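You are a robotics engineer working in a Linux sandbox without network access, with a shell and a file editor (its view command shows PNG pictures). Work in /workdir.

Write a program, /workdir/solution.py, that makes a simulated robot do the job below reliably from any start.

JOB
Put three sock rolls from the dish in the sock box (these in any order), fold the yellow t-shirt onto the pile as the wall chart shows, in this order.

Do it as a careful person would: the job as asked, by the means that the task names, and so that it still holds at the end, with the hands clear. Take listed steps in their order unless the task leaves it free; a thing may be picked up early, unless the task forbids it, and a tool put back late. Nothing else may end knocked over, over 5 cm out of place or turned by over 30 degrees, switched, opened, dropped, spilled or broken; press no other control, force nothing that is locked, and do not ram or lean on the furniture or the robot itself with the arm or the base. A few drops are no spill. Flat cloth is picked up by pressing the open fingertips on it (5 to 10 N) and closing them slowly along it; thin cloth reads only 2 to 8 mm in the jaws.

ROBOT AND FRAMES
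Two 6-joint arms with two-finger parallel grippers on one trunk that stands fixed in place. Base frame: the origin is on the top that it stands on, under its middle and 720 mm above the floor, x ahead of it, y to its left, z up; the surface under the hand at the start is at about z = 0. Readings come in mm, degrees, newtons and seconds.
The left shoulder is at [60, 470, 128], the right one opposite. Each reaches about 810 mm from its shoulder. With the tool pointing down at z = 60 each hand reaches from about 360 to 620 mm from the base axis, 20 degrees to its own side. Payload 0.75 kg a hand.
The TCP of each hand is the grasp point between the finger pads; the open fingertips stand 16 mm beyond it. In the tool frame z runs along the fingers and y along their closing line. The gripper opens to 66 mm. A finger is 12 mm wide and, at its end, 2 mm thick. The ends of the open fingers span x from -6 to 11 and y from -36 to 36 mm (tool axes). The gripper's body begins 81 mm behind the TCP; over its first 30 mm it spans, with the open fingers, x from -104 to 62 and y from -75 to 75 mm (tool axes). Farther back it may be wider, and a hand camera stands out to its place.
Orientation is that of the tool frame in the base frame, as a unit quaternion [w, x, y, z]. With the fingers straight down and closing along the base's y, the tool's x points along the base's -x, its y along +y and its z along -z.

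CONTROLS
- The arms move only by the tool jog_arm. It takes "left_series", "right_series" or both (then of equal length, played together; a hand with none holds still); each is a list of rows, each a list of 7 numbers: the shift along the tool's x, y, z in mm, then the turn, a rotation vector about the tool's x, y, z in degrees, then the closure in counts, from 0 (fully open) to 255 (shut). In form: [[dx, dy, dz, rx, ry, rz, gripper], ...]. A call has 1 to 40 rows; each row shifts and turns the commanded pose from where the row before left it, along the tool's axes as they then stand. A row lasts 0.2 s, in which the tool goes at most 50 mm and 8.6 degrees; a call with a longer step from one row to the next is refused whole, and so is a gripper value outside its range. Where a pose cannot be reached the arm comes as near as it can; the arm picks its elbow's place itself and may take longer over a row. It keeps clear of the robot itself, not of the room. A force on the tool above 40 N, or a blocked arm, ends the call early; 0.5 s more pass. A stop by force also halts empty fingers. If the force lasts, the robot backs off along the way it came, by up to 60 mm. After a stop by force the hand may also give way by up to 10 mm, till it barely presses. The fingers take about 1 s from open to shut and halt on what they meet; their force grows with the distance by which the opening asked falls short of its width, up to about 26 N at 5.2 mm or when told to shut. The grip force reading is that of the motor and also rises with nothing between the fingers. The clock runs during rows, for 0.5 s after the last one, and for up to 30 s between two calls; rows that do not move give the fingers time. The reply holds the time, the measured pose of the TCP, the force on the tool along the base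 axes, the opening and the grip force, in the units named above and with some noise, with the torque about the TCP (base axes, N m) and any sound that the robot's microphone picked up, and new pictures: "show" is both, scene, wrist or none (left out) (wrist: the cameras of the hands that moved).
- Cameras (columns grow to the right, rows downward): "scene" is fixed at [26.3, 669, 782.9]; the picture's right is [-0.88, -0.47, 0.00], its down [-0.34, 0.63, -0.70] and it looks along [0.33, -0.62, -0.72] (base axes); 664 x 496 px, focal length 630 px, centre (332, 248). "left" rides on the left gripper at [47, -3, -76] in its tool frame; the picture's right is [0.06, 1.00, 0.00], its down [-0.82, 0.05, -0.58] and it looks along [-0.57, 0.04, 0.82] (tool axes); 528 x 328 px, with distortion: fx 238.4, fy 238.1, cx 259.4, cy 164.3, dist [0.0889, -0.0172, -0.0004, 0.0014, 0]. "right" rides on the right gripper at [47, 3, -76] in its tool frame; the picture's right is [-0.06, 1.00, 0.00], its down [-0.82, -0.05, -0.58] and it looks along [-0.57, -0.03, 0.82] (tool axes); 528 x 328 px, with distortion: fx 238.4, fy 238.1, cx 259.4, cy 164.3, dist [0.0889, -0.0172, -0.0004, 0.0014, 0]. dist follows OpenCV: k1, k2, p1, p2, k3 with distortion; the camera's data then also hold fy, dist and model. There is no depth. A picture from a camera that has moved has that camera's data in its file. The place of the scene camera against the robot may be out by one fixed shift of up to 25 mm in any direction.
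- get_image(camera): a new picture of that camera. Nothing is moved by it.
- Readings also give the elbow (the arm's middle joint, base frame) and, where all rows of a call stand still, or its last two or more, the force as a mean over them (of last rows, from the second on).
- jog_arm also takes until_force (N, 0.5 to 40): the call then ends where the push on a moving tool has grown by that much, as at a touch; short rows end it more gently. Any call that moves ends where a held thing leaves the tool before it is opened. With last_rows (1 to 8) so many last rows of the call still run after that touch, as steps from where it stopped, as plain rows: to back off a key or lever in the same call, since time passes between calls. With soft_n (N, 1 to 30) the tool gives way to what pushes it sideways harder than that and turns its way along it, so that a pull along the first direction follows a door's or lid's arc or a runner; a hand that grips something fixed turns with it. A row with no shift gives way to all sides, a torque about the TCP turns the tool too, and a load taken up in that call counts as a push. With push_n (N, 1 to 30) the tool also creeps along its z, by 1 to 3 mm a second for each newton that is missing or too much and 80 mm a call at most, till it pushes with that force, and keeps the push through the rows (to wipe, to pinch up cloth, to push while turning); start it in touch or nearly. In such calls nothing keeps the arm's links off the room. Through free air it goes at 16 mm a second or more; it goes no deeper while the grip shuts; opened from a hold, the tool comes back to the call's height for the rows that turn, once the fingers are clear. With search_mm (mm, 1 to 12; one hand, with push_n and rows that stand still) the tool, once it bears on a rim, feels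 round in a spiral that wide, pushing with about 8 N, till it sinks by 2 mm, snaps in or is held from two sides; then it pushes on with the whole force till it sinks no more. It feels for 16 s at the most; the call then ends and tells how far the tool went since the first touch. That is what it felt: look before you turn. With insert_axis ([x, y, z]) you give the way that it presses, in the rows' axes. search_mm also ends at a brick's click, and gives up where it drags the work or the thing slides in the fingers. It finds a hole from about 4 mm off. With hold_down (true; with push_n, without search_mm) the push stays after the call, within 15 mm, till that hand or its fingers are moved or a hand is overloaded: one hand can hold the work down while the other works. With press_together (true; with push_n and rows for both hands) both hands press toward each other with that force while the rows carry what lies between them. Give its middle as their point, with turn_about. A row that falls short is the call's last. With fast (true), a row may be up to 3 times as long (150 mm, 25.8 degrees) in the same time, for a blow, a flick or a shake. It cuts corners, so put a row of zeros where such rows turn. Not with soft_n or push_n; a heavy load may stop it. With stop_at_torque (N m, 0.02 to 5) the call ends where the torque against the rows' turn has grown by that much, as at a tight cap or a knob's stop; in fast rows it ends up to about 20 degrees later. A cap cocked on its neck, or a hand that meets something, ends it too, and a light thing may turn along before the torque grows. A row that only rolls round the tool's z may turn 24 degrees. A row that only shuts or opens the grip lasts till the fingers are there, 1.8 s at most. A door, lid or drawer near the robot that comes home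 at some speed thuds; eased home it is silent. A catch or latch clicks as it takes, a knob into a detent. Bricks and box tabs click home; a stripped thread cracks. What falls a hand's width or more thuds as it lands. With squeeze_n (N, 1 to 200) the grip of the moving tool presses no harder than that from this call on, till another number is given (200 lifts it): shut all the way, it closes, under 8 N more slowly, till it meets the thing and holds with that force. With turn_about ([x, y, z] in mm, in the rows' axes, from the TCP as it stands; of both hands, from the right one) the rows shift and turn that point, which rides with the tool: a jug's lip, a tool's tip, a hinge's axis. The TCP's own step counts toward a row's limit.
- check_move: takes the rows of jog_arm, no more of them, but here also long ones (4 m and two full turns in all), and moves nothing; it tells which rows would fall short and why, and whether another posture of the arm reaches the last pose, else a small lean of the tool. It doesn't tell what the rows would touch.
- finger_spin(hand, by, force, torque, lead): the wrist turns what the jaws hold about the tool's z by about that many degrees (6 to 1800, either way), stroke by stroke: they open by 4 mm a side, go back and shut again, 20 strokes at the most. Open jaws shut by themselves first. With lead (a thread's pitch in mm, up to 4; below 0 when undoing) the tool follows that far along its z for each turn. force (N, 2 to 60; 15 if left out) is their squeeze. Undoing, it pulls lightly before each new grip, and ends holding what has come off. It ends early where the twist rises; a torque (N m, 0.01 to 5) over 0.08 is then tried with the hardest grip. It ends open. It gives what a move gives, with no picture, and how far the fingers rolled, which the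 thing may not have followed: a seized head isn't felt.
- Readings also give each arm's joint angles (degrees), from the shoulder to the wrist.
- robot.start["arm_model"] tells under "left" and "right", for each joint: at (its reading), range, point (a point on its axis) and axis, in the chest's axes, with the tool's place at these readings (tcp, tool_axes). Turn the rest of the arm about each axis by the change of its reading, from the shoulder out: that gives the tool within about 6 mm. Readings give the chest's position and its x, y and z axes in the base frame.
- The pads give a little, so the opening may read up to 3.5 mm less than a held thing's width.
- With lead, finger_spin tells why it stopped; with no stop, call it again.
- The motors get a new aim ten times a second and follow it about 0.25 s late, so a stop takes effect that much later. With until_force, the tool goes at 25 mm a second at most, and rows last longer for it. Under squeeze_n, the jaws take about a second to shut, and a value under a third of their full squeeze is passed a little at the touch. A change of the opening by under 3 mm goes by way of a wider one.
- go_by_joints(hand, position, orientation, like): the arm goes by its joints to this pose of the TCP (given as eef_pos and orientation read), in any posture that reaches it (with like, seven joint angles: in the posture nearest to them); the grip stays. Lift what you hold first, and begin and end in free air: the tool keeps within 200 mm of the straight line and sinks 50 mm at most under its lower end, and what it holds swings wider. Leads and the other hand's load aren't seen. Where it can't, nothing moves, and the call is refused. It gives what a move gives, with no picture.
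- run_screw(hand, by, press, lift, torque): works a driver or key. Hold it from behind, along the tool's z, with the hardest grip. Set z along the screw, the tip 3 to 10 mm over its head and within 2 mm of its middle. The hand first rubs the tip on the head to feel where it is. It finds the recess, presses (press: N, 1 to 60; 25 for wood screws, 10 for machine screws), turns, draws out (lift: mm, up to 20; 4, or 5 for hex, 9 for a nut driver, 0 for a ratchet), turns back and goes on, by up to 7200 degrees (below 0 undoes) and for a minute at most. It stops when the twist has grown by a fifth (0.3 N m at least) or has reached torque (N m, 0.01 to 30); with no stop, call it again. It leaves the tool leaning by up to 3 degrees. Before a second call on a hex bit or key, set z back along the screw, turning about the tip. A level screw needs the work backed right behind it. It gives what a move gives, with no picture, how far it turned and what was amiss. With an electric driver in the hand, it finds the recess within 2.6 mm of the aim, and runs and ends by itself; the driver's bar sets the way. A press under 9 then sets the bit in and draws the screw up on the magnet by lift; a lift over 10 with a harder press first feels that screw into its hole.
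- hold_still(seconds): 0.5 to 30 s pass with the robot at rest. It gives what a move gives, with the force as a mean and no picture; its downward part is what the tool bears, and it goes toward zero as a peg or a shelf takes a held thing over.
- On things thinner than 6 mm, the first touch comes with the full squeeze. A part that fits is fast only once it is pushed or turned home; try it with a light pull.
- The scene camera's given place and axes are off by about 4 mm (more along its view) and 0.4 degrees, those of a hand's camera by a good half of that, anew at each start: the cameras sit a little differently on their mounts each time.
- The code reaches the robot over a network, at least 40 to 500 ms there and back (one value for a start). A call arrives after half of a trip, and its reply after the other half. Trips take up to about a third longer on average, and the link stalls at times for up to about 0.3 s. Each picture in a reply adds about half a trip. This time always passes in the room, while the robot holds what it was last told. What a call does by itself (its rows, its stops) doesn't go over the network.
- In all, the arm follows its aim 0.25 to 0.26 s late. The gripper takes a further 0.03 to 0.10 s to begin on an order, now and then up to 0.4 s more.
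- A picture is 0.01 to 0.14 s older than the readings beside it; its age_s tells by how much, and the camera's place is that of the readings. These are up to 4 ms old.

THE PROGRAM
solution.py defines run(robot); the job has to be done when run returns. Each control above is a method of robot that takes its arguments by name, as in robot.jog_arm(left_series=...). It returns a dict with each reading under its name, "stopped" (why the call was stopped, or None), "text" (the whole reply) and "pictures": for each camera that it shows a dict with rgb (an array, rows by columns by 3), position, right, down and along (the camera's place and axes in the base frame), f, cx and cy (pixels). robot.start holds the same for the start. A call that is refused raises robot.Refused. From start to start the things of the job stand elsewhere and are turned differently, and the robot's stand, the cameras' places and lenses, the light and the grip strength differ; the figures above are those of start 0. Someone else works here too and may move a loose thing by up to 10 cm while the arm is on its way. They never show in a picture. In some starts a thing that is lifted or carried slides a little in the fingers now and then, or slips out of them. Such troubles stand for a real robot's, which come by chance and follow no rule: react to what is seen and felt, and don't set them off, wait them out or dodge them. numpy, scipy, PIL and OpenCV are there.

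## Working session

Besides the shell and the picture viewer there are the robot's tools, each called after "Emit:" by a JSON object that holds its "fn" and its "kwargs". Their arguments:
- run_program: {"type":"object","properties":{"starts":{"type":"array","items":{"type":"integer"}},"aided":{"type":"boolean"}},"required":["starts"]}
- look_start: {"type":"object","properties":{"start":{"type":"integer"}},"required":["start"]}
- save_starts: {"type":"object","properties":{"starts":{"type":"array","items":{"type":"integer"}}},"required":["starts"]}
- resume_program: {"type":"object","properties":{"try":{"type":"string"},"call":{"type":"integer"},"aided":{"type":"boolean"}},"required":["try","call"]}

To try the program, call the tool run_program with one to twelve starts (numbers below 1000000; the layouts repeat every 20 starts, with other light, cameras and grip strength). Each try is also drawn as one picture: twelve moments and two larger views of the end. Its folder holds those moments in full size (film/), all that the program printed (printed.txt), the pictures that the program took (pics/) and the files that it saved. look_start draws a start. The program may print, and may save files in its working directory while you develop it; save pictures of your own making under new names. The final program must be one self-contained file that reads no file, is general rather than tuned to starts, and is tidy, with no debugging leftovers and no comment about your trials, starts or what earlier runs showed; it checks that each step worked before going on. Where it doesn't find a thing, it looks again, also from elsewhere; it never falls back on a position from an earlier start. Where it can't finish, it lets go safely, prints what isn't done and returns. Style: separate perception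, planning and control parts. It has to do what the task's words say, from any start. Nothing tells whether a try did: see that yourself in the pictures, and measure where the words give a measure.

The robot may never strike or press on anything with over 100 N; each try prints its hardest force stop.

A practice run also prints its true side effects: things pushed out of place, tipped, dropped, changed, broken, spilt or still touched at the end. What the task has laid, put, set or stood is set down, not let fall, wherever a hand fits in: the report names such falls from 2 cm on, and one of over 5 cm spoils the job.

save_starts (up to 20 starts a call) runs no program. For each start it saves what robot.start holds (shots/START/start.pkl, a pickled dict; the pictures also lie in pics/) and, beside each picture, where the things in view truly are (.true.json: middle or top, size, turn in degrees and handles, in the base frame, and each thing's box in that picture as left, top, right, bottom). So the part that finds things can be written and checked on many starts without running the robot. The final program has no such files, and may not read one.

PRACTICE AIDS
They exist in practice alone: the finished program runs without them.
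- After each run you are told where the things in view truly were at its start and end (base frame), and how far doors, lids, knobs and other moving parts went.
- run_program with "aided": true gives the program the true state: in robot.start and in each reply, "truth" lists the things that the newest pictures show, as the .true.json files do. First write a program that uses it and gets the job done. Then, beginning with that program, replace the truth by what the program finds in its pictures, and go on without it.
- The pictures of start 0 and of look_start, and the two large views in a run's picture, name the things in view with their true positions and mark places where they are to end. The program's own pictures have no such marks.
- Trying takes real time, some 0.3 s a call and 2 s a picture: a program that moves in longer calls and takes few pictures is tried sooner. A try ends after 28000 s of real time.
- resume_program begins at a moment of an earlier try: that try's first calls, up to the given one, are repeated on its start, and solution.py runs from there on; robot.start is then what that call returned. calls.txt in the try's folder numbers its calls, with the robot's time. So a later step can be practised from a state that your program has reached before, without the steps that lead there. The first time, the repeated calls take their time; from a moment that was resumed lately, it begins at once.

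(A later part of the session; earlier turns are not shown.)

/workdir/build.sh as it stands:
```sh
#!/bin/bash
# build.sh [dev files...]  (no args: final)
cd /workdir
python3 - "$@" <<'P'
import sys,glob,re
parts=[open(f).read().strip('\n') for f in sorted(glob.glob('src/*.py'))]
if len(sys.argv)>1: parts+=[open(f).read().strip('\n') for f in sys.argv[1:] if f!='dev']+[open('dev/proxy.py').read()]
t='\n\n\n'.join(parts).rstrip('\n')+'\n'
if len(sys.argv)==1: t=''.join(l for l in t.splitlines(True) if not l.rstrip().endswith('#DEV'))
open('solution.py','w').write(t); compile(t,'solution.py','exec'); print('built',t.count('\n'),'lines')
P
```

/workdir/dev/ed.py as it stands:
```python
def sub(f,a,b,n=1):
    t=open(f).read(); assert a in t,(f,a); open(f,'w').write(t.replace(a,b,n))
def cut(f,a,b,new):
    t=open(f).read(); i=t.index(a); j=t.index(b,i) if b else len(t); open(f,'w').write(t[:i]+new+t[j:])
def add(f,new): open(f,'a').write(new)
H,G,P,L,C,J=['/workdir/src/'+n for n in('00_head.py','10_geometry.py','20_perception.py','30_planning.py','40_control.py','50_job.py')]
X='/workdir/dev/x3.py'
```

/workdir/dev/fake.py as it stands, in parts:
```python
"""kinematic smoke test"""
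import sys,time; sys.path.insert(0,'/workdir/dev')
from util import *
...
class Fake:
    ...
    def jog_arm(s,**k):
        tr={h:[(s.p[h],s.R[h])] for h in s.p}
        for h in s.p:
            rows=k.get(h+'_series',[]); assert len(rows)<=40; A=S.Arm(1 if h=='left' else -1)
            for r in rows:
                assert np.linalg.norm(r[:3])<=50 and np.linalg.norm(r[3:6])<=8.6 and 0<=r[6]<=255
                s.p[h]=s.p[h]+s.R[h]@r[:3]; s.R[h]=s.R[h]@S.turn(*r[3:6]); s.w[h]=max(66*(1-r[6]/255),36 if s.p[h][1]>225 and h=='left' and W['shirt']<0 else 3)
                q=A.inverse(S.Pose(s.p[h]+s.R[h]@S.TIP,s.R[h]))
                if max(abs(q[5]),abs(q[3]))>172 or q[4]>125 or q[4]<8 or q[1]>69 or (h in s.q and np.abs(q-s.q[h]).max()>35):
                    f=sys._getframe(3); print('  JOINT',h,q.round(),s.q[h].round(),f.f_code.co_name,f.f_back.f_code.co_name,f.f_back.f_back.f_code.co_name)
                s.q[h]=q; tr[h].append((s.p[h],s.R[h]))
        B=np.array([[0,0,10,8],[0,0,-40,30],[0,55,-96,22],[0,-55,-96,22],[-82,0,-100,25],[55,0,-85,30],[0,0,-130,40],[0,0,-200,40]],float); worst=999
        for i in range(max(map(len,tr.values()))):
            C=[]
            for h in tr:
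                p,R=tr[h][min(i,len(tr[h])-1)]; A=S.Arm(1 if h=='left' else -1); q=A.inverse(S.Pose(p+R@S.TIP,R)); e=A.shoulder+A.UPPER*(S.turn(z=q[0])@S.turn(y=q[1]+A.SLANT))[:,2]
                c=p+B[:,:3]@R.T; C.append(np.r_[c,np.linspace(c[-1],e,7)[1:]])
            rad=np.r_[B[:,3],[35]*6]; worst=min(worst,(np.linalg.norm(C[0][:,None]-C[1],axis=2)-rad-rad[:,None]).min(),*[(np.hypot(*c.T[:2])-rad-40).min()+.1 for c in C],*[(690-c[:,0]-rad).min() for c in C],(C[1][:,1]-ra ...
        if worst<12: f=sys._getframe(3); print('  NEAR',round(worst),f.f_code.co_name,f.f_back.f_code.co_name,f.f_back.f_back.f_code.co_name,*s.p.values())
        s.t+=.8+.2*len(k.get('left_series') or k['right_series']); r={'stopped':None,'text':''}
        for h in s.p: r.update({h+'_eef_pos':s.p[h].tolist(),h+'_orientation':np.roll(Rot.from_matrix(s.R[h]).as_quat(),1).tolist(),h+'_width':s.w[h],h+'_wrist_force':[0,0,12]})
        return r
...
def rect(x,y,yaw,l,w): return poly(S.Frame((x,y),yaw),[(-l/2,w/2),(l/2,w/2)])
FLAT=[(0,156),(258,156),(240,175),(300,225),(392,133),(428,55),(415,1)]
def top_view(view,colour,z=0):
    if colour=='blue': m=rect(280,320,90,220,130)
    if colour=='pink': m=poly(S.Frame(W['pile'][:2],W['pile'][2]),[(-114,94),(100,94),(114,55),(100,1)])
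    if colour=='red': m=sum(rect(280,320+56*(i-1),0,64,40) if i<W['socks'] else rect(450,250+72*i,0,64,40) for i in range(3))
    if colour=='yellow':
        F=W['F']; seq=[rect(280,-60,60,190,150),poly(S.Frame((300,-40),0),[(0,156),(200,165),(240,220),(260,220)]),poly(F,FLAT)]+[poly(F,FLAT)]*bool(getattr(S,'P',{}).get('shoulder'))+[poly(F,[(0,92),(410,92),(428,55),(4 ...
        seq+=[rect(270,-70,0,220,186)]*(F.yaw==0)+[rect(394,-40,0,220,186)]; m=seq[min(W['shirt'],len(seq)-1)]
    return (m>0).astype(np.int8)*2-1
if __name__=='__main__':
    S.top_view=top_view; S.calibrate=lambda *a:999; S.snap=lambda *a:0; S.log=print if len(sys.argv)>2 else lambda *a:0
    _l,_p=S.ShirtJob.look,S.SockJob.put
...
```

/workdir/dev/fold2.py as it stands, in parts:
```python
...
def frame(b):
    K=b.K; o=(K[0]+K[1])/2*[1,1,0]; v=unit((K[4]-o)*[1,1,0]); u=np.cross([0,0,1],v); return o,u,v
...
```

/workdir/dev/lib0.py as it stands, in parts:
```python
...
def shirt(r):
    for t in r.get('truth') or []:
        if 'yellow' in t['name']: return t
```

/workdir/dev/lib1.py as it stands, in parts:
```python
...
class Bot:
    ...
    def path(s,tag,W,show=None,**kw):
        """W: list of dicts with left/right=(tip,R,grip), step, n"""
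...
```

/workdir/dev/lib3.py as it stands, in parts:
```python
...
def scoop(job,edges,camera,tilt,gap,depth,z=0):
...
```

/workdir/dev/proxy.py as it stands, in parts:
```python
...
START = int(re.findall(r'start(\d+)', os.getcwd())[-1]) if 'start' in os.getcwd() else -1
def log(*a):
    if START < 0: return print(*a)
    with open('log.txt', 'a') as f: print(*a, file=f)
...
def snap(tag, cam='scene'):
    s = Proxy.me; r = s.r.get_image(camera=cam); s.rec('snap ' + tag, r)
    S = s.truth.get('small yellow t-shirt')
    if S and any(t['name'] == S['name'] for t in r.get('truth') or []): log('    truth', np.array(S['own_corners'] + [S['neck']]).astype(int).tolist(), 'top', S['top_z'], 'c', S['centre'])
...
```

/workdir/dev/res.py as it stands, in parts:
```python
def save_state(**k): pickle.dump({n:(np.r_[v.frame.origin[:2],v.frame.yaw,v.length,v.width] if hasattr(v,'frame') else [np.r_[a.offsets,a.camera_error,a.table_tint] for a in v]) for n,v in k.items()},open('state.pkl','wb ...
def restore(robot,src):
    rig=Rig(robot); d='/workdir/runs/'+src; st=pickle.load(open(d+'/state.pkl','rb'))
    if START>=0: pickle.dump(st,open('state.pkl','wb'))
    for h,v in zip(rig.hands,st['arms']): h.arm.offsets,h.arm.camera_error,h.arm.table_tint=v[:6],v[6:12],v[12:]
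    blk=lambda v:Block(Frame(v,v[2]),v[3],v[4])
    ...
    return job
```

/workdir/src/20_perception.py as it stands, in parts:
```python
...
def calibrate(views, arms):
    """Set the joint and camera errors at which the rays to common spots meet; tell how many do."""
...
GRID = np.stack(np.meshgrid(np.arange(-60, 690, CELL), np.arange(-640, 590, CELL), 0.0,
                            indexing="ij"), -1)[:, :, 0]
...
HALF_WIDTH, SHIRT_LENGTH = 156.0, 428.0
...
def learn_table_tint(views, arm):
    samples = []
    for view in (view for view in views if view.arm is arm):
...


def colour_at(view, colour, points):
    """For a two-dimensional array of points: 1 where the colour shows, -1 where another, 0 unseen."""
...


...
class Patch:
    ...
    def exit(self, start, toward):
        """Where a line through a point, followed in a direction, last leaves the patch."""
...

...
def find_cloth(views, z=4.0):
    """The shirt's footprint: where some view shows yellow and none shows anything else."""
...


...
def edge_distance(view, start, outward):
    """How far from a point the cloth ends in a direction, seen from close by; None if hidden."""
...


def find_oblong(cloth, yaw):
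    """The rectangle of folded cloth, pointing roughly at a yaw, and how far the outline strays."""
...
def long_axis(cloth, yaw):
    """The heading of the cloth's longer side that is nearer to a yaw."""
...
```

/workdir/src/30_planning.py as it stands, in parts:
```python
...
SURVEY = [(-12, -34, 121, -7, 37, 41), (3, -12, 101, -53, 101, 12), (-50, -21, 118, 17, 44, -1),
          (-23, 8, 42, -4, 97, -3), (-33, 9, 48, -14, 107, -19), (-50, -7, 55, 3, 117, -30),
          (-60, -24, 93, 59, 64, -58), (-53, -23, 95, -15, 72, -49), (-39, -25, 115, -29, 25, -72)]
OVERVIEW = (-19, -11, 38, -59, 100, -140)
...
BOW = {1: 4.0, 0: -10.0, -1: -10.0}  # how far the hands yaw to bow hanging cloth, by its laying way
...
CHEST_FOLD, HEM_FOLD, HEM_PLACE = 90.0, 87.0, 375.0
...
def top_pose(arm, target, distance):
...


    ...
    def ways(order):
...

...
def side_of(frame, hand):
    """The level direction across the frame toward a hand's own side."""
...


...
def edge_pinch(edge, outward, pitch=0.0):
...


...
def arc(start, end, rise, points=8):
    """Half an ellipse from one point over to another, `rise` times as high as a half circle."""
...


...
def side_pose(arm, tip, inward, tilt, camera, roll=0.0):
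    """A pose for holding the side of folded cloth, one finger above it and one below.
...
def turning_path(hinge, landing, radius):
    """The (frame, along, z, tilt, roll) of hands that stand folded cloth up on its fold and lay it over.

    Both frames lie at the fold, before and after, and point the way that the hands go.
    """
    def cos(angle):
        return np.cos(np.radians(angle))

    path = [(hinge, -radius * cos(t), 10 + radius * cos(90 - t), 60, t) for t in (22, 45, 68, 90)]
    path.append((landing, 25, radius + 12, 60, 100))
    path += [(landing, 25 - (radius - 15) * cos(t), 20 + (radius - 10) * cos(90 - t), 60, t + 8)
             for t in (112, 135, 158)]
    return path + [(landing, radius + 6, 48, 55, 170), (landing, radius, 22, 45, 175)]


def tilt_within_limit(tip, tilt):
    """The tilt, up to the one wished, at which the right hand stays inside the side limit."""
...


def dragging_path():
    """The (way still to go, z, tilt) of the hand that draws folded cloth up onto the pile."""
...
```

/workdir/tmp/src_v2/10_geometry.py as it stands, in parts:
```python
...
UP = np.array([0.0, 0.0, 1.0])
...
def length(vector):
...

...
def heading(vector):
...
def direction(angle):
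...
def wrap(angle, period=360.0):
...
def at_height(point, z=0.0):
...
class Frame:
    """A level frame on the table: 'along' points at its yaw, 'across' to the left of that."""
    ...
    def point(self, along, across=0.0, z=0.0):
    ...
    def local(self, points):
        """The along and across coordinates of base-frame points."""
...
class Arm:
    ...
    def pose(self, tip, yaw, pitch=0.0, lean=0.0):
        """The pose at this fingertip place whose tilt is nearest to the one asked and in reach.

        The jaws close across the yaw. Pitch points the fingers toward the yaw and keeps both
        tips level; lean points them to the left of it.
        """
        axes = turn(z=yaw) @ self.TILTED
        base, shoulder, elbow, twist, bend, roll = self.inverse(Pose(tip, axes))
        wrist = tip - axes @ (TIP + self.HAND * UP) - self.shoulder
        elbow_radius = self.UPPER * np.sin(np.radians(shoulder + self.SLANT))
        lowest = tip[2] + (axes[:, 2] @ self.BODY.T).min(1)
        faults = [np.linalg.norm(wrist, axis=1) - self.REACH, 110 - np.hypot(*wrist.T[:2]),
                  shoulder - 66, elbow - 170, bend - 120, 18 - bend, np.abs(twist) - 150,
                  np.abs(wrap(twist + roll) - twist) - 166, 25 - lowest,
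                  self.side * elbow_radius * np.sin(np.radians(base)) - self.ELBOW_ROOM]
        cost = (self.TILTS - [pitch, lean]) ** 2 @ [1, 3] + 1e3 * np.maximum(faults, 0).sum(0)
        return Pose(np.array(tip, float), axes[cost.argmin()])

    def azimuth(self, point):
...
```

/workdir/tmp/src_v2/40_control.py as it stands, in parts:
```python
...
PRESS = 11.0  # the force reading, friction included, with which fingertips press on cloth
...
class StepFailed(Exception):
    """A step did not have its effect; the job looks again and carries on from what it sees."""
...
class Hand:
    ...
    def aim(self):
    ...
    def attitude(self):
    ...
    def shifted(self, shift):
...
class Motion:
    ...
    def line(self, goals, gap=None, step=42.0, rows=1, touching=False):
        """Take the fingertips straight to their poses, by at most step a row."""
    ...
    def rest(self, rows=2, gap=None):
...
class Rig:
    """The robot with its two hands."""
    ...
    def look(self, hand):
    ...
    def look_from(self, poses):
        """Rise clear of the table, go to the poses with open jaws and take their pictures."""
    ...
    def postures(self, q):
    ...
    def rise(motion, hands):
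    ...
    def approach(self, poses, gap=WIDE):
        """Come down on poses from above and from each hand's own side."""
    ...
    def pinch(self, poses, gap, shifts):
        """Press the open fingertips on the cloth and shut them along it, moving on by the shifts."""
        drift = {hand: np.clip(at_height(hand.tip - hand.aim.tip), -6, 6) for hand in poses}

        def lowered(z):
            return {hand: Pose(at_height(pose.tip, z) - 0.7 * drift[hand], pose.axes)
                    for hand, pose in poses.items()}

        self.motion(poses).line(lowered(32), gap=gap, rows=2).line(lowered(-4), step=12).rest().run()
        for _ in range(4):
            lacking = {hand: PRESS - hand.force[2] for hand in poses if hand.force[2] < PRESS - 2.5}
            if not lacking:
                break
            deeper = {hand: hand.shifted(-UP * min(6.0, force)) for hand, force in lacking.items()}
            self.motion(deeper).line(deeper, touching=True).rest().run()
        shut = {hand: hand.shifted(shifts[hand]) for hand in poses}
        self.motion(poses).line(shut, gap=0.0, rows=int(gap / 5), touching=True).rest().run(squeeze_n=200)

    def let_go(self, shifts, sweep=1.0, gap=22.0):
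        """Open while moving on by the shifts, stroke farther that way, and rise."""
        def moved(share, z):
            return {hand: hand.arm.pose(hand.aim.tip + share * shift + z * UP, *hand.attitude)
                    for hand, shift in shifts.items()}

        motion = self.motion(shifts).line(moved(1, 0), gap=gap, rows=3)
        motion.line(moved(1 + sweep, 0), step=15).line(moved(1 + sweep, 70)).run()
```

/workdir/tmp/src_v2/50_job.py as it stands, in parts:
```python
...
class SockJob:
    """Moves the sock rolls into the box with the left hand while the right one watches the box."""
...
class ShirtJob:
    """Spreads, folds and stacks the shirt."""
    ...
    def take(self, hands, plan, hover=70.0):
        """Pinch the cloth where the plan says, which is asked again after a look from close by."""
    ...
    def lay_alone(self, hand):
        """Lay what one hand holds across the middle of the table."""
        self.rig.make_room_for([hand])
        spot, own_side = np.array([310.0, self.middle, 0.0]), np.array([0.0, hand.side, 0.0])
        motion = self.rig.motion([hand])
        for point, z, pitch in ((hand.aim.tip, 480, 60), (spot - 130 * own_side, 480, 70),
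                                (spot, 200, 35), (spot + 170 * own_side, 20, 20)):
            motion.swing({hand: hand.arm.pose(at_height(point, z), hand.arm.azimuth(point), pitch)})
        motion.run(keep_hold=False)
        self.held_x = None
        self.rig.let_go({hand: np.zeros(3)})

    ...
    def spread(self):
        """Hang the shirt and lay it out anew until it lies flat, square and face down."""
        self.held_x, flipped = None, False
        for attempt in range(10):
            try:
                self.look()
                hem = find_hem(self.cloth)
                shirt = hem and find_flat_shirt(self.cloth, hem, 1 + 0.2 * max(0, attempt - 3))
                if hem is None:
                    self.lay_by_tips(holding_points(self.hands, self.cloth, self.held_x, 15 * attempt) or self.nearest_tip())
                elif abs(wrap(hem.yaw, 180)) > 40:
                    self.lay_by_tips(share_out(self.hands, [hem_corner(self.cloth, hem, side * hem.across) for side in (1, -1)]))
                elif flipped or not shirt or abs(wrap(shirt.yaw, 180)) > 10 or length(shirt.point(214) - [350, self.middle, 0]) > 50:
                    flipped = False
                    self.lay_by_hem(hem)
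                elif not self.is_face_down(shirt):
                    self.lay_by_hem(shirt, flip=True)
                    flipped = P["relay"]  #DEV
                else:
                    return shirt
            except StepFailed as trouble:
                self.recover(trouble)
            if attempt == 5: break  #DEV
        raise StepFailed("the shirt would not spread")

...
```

```bash
cd /workdir && python3 - <<'E'
import sys; sys.path.insert(0,'dev')
from ed import *
sub(L,"(landing, 25, radius + 12","(landing, -25, radius + 12")
sub(L,"(landing, 25 - (radius - 15) * cos(t)","(landing, -25 - (radius + 35) * cos(t)")
sub(C,'''            lacking = {hand: PRESS - hand.force[2] for hand in poses if hand.force[2] < PRESS - 2.5}
            if not lacking:
                break
            deeper = {hand: hand.shifted(-UP * min(6.0, force)) for hand, force in lacking.items()}
''','''            lacking = {hand: PRESS - hand.force[2] for hand in poses}
            deeper = {hand: hand.shifted(-UP * np.clip(force, force / 4, 6.0))
                      for hand, force in lacking.items() if not -6 < force < 2.5}
            if not deeper:
                break
''')
sub(C,'''    def let_go(self''','''    def scoop(self, edges, camera, depth):
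        """Grip all layers at edges, each a point and its inward direction, with a finger under them."""
        tilt, gap, drift = 28, 30 + depth, dict.fromkeys(edges, np.zeros(3))
        half_out, half_up = direction(tilt)[:2] * gap / 2

        def poses(inside, z):
            return {hand: side_pose(hand.arm, at_height(edge, z) + inward * inside - drift[hand], inward, tilt, camera)
                    for hand, (edge, inward) in edges.items()}

        self.approach(poses(half_out - 16, half_up + 45), gap=gap)
        self.motion(edges).line(poses(half_out - 10, half_up + 16), step=14).rest(1).run()
        drift = {hand: np.clip(hand.tip - hand.aim.tip, -7, 7) for hand in edges}
        motion = self.motion(edges).line(poses(half_out - 3, half_up + 6), step=8)
        motion.line(poses(half_out - 4, half_up - 3), step=5).rest().run()
        for _ in range(2):
            deeper = {hand: hand.shifted(-2.5 * UP) for hand in edges if hand.force[2] < 6}
            if deeper:
                self.motion(deeper).line(deeper, touching=True).rest().run()
        self.motion(edges).line(poses(depth, 2), gap=0.0, rows=6, touching=True).rest().run(squeeze_n=200)

    def withdraw(self, ways, gap, far):
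        """Open the jaws, draw them off the cloth along the ways, and rise."""
        def moved(distance, z):
            return {hand: hand.arm.pose(hand.aim.tip + distance * way + z * UP, *hand.attitude)
                    for hand, way in ways.items()}

        motion = self.motion(ways).line(moved(4, 6), gap=gap, rows=3)
        motion.line(moved(far, 8), step=12).line(moved(1.3 * far, 70), step=25).run()

    def let_go(self''')
sub(J,'''                    flipped = P["relay"]  #DEV
''','')
sub(J,"self.held_x, flipped = None, False","self.held_x = None")
sub(J,"elif flipped or not shirt","elif not shirt")
sub(J,"                    flipped = False\n","")
E
cat > dev/x5.py <<'E'
P=dict(high=125,depth=10,taut=3,spinz=1)
def cheat_face(job,shirt):
    if START<0: return True
    S=job.rig.robot.truth.get('small yellow t-shirt')
    if S: c=np.array(S['own_corners']); log('FACEDOWN',np.cross(S['neck']-c[0],c[1]-c[0])[2]>0,*shirt.origin[:2].round(1),round(shirt.yaw,1))
def fold_in(job,hand,shirt,plan,z,half):
    rig=job.rig; o=side_of(shirt,hand); job.take([hand],lambda h:plan(job.cloth,shirt,o))
    start=hand.aim.tip; yaw=hand.attitude[0]; mid=shirt.point(shirt.local(start)[0])
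    end=at_height(start-o*(2*((start-mid)@o-half)-.6*z),z); m=rig.motion([hand])
    for p in arc(start,end,.8,6): m.line({hand:hand.arm.pose(p,yaw)},step=32)
    m.rest(1).run()
    for k in range(3):
        u=edge_distance(rig.look(hand),mid,o); log('EDGE',hand.name,z,u,round((hand.tip-mid)@o))
        if u is None or abs(u-half)<3 or k==2: break
        end=end-o*np.clip(2*(u-half),-25,25); rig.motion([hand]).line({hand:hand.arm.pose(end,yaw)}).rest(1).run()
    m=rig.motion([hand]).line({hand:hand.arm.pose(end-o*15,yaw)},gap=50,rows=4)
    m.line({hand:hand.arm.pose(end-o*30+UP*25,yaw)},step=15).line({hand:hand.arm.pose(end+UP*90,yaw)}).run()
    log('EDGE2',edge_distance(rig.look(hand),mid,o))
def sides(job,S):
    for h in job.hands[::-1]:
        fold_in(job,h,S,sleeve_pinch,36,CHEST_FOLD); fold_in(job,h,S,flank_pinch,20,HEM_FOLD)
    job.look(); B,_=find_oblong(job.cloth,S.yaw); F=Frame(B.frame.point(-B.length/2),B.frame.yaw); a,c=F.local(job.cloth.outline)
    log('STRIP',F.origin,round(F.yaw,1),np.array([(v,c[abs(a-v)<6].min(),c[abs(a-v)<6].max()) for v in(15,100,200,300,380) if a.min()<v<a.max()]).round().astype(int).tolist()); return F
def hem_up(job,F):
    rig=job.rig; H=job.hands; out={h:side_of(F,h) for h in H}
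    def plan(h):
        e=job.cloth.exit(F.point(25),out[h]); return edge_pinch(job.cloth.exit(e-20*out[h],-F.along),-F.along,28)
    job.take(H,plan); u=length(H[0].tip-H[1].tip)/2+2; pitch={h:h.attitude[1] for h in H}
    start=(H[0].aim.tip+H[1].aim.tip)/2; v=HEM_PLACE-22; mid=sum(job.cloth.exit(F.point(v),out[h]) for h in H)/2; m=rig.motion(H)
    for k,p in enumerate(arc(start,at_height(mid,44),.85,10)):
        m.line({h:h.arm.pose(p+u*out[h],heading(-out[h]),pitch[h],-h.side*np.sign(F.along[0])*3*max(0,k-4)) for h in H},step=35)
    m.run(); snap('hem'); log('att',pitch.values(),[np.array(h.attitude).round() for h in H])
    rig.withdraw({h:F.along for h in H},30,34); job.look(); return find_oblong(job.cloth,F.yaw)[0]
def spin(job,B,goal):
    rig=job.rig; h=rig.right; G=B.frame; by=wrap(goal.yaw-G.yaw); by+=8*np.sign(by); yaw=h.arm.azimuth(G.origin)-by/2
    at=lambda t,z:{h:h.arm.pose(G.origin+t*(goal.origin-G.origin)+z*UP,yaw+t*by)}
    rig.approach(at(0,75)); rig.motion([h]).line(at(0,P['spinz']),step=14).rest().run(); m=rig.motion([h])
    for t in np.arange(1,13)/12:
        m.line(at(t,P['spinz']),touching=True)
        if t in(.5,1): m.run(); m=rig.motion([h])
    m.line(at(1,80),step=25).run(); job.look(); return find_oblong(job.cloth,long_axis(job.cloth,G.yaw+.85*by))[0]
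def hold_sides(job,hands,G,v,camera,back=0):
    rig=job.rig; todo=list(hands)
    for k in range(3):
        rig.scoop({h:(job.cloth.exit(G.point(v-back*k),side_of(G,h)),-side_of(G,h)) for h in todo},camera,P['depth']+5*k); [rig.look(h) for h in todo]
        rig.motion(todo).line({h:side_pose(h.arm,at_height(h.tip,20),-side_of(G,h),40,camera) for h in todo}).rest(1).run(keep_hold=False)
        todo=[h for h in todo if h.width<5.6]
        if not todo: return
        log('THIN',[h.name for h in todo]); rig.withdraw({h:side_of(G,h) for h in todo},24,24)
    raise StepFailed('not all layers')
def turn_over(job,B,goal):
    rig=job.rig; H=job.hands; G=B.frame; v=B.length/2-(SHIRT_LENGTH-HEM_PLACE+20)
    hold_sides(job,H,G,v,-G.along,10)
    mid=(H[0].tip+H[1].tip)/2; v,c=G.local(mid); hinge=Frame(G.point(6-B.length/2,c),G.yaw+180); R=v+B.length/2-6; m=rig.motion(H)
    u=abs(G.local(H[0].tip)[1]-c)+P['taut']; dv={h:G.local(h.tip)[0]-v for h in H}
    paths={h:turning_path(hinge,Frame(goal.point(-105),goal.yaw),R+dv[h]) for h in H}
    for k,legs in enumerate(zip(*paths.values())):
        m.line({h:side_pose(h.arm,F.point(a,u*h.side,z),-F.across*h.side,tilt,F.along,roll) for h,(F,a,z,tilt,roll) in zip(H,legs)},step=35)
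        if k in(4,9): m.run(); snap('turn'); m=rig.motion(H)
    rig.withdraw({h:goal.across*h.side for h in H},24,24); job.look(); return find_oblong(job.cloth,goal.yaw)[0]
def drag(job,B):
    rig=job.rig; h=rig.right; pile=job.pile.frame; G=B.frame
    v,=rig.look_from({h:top_pose(h.arm,G.point(0,0,30),400)})
    hold_sides(job,[h],G,-6,-G.along)
    a,c=G.local(h.tip); end=pile.point(a,c-6); m=rig.motion([h])
    for left,z,tilt in dragging_path():
        m.line({h:side_pose(h.arm,end+pile.across*left+z*UP,pile.across,tilt_within_limit(end+pile.across*(left-12*(left==0)),tilt),-pile.along)},step=22)
        if left in(125,0): m.run(); m=rig.motion([h]); snap('drag')
    rig.look(h); rig.look(rig.left); rig.withdraw({h:-pile.across},28,12); result(job)
def result(job):
    rig=job.rig; h=rig.right; pile=job.pile.frame
    v,=rig.look_from({h:top_pose(h.arm,pile.point(0,0,40),400)}); snap('end')
    b,s=find_oblong(find_cloth([v],58),pile.yaw); log('RESULT',np.array([*pile.local(b.frame.origin),wrap(b.frame.yaw-pile.yaw),*b[1:],s]))
def fold(job,S):
    B=hem_up(job,sides(job,S)); finish(job,B)
def finish(job,B):
    for _ in range(3):
        if abs(wrap(B.frame.yaw-180))<15: break
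        B=spin(job,B,Frame((290,job.middle-20),180))
    pile=job.pile.frame
    drag(job,turn_over(job,B,Frame((np.clip(pile.point(0,200)[0],270,440),job.middle-20),np.clip(pile.yaw,-12,12))))
def run(robot):
    k=START%12
    P.update(depth=[10,15][k//6],taut=[3,7][k//2%2],high=[120,140][k//3%2],spinz=[1,-3][k%2])
    globals()['HEM_PLACE']=[375,386][k%2]; BOW[-1]=[-10,-4][k//4%2]; log('P',P,HEM_PLACE,BOW)
    rig=Rig(robot); views=[]
    for q in SURVEY+[OVERVIEW]: views+=rig.look_from(rig.postures(q))
    arms=[h.arm for h in rig.hands]; log('calib',calibrate(views,arms),*[np.r_[a.offsets,a.camera_error] for a in arms])
    for a in arms: learn_table_tint(views,a); log(a.table_tint*100)
    socks=SockJob(rig); log('SOCKS',socks.run())
    job=ShirtJob(rig,socks.box)
    if START>=0: save_state(arms=arms,pile=job.pile,box=socks.box)
    fold(job,job.spread())
E
python3 - <<'E'
import sys; sys.path.insert(0,'/workdir/dev')
from ed import *
F='/workdir/dev/fake.py'
sub(F,"def top_view(view,colour,z=0):","def colour_at(view,colour,points):")
sub(F,"    return (m>0).astype(np.int8)*2-1","    i=np.clip(((points-S.GRID[0,0])[...,:2]/S.CELL).round().astype(int),0,np.subtract(m.shape,1)); return (m[i[...,0],i[...,1]]>0).astype(np.int8)*2-1")
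sub(F,"S.top_view=top_view","S.colour_at=colour_at")
sub(F,"W['shirt']<0 else 3)","W['shirt']<0 else 7)")
sub(F,"(203,92),(410,92)","(193,92),(410,92)"); sub(F,"rect(270,-70,0,220,186)","rect(290,-70,-10,234,186)")
E
./build.sh dev/res.py dev/x5.py && python3 dev/fake.py -1 2>&1 | tail -40 | cut -c1-200
```

```text
built 1394 lines
  NEAR 9 drag finish fold [200.2 243.8 628. ] [ 273.  -524.8   85.2]
  NEAR 11 withdraw drag finish [200.2 243.8 628. ] [ 273.9 -542.9  159.9]
  NEAR 11 look_from result drag [200.2 243.8 628. ] [ 316.5 -400.1  355.9]
0 sim 353.5999999999999 cpu 5.022705793380737
1 sim 375.3999999999998 cpu 5.103024005889893
  JOINT left [ -78.   -6.  132. -179.   15.  174.] [ -70.   -4.  130. -141.   16.  142.] turn_over finish fold
  JOINT left [ -87.   -6.  134.  147.   20. -159.] [ -78.   -6.  132. -179.   15.  174.] turn_over finish fold
  JOINT left [-80.  -7. 134. 169.  16. 176.] [ -87.   -6.  134.  147.   20. -159.] turn_over finish fold
  JOINT left [ -74.   -5.  133. -163.   15.  145.] [-80.  -7. 134. 169.  16. 176.] turn_over finish fold
  NEAR 6 withdraw drag finish [208.9 240.9 624.1] [ 324.4 -564.9  162.1]
  NEAR 6 look_from result drag [208.9 240.9 624.1] [ 338.4 -432.   355.7]
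3 sim 378.3999999999998 cpu 5.190931797027588
  NEAR 9 withdraw drag finish [200.2 243.8 628. ] [ 433.7 -548.2  166.9]
  NEAR 9 look_from result drag [200.2 243.8 628. ] [ 435.3 -414.3  360. ]
2 sim 353.79999999999984 cpu 4.942054748535156
1 sim 375.9999999999999 cpu 5.238215923309326
  NEAR 9 drag finish fold [200.2 243.8 628. ] [ 273.  -524.8   85.2]
  NEAR 11 withdraw drag finish [200.2 243.8 628. ] [ 273.9 -542.9  159.9]
  NEAR 11 look_from result drag [200.2 243.8 628. ] [ 316.5 -400.1  355.9]
0 sim 354.19999999999993 cpu 5.300886154174805
133.45703125 MB
```

```bash
cd /workdir && sed -i 's/np.abs(twist) - 150/np.abs(twist) - 120/' src/10_geometry.py && sed -i 's/Frame((290,job.middle-20),180)/Frame((335,job.middle-10),180)/; s/\[0\],270,440),job.middle-20)/[0],370,440),job.middle)/' dev/x5.py && sed -i 's/rect(290,-70,-10,234,186)/rect(335,-50,-12,234,186)/' dev/fake.py && python3 - <<'E'
import sys; sys.path.insert(0,'/workdir/dev')
from ed import *
sub(L,"10 + radius * cos(90 - t), 60, t)","10 + radius * cos(90 - t), 43 + 0.3 * t, t)")
sub(L,"radius + 12, 60, 100","radius + 12, 70, 100")
sub(L,"* cos(90 - t), 60, t + 8)","* cos(90 - t), 65, t + 8)")
sub('/workdir/dev/x5.py',"m.run(); snap('turn');","m.run(); snap('turn'); log('tilt',[np.degrees(np.arccos(-h.aim.axes[2,2])).round() for h in H]);")
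E
./build.sh dev/res.py dev/x5.py && python3 dev/fake.py -1 v 2>&1 | grep -E "JOINT|NEAR|tilt|sim|Error|Trace" | grep -v "drag" | cut -c1-200
```

```text
built 1394 lines
tilt [np.float64(70.0), np.float64(70.0)]
tilt [np.float64(44.0), np.float64(44.0)]
0 sim 352.99999999999994 cpu 5.266518592834473
tilt [np.float64(70.0), np.float64(70.0)]
tilt [np.float64(44.0), np.float64(44.0)]
1 sim 375.59999999999985 cpu 5.412527322769165
tilt [np.float64(66.0), np.float64(70.0)]
tilt [np.float64(44.0), np.float64(44.0)]
3 sim 377.3999999999998 cpu 5.3664939403533936
tilt [np.float64(67.0), np.float64(70.0)]
tilt [np.float64(44.0), np.float64(44.0)]
2 sim 353.79999999999984 cpu 5.053154945373535
tilt [np.float64(70.0), np.float64(70.0)]
tilt [np.float64(44.0), np.float64(44.0)]
1 sim 375.9999999999999 cpu 5.21537446975708
tilt [np.float64(70.0), np.float64(70.0)]
tilt [np.float64(44.0), np.float64(44.0)]
0 sim 353.79999999999995 cpu 4.940887212753296
```

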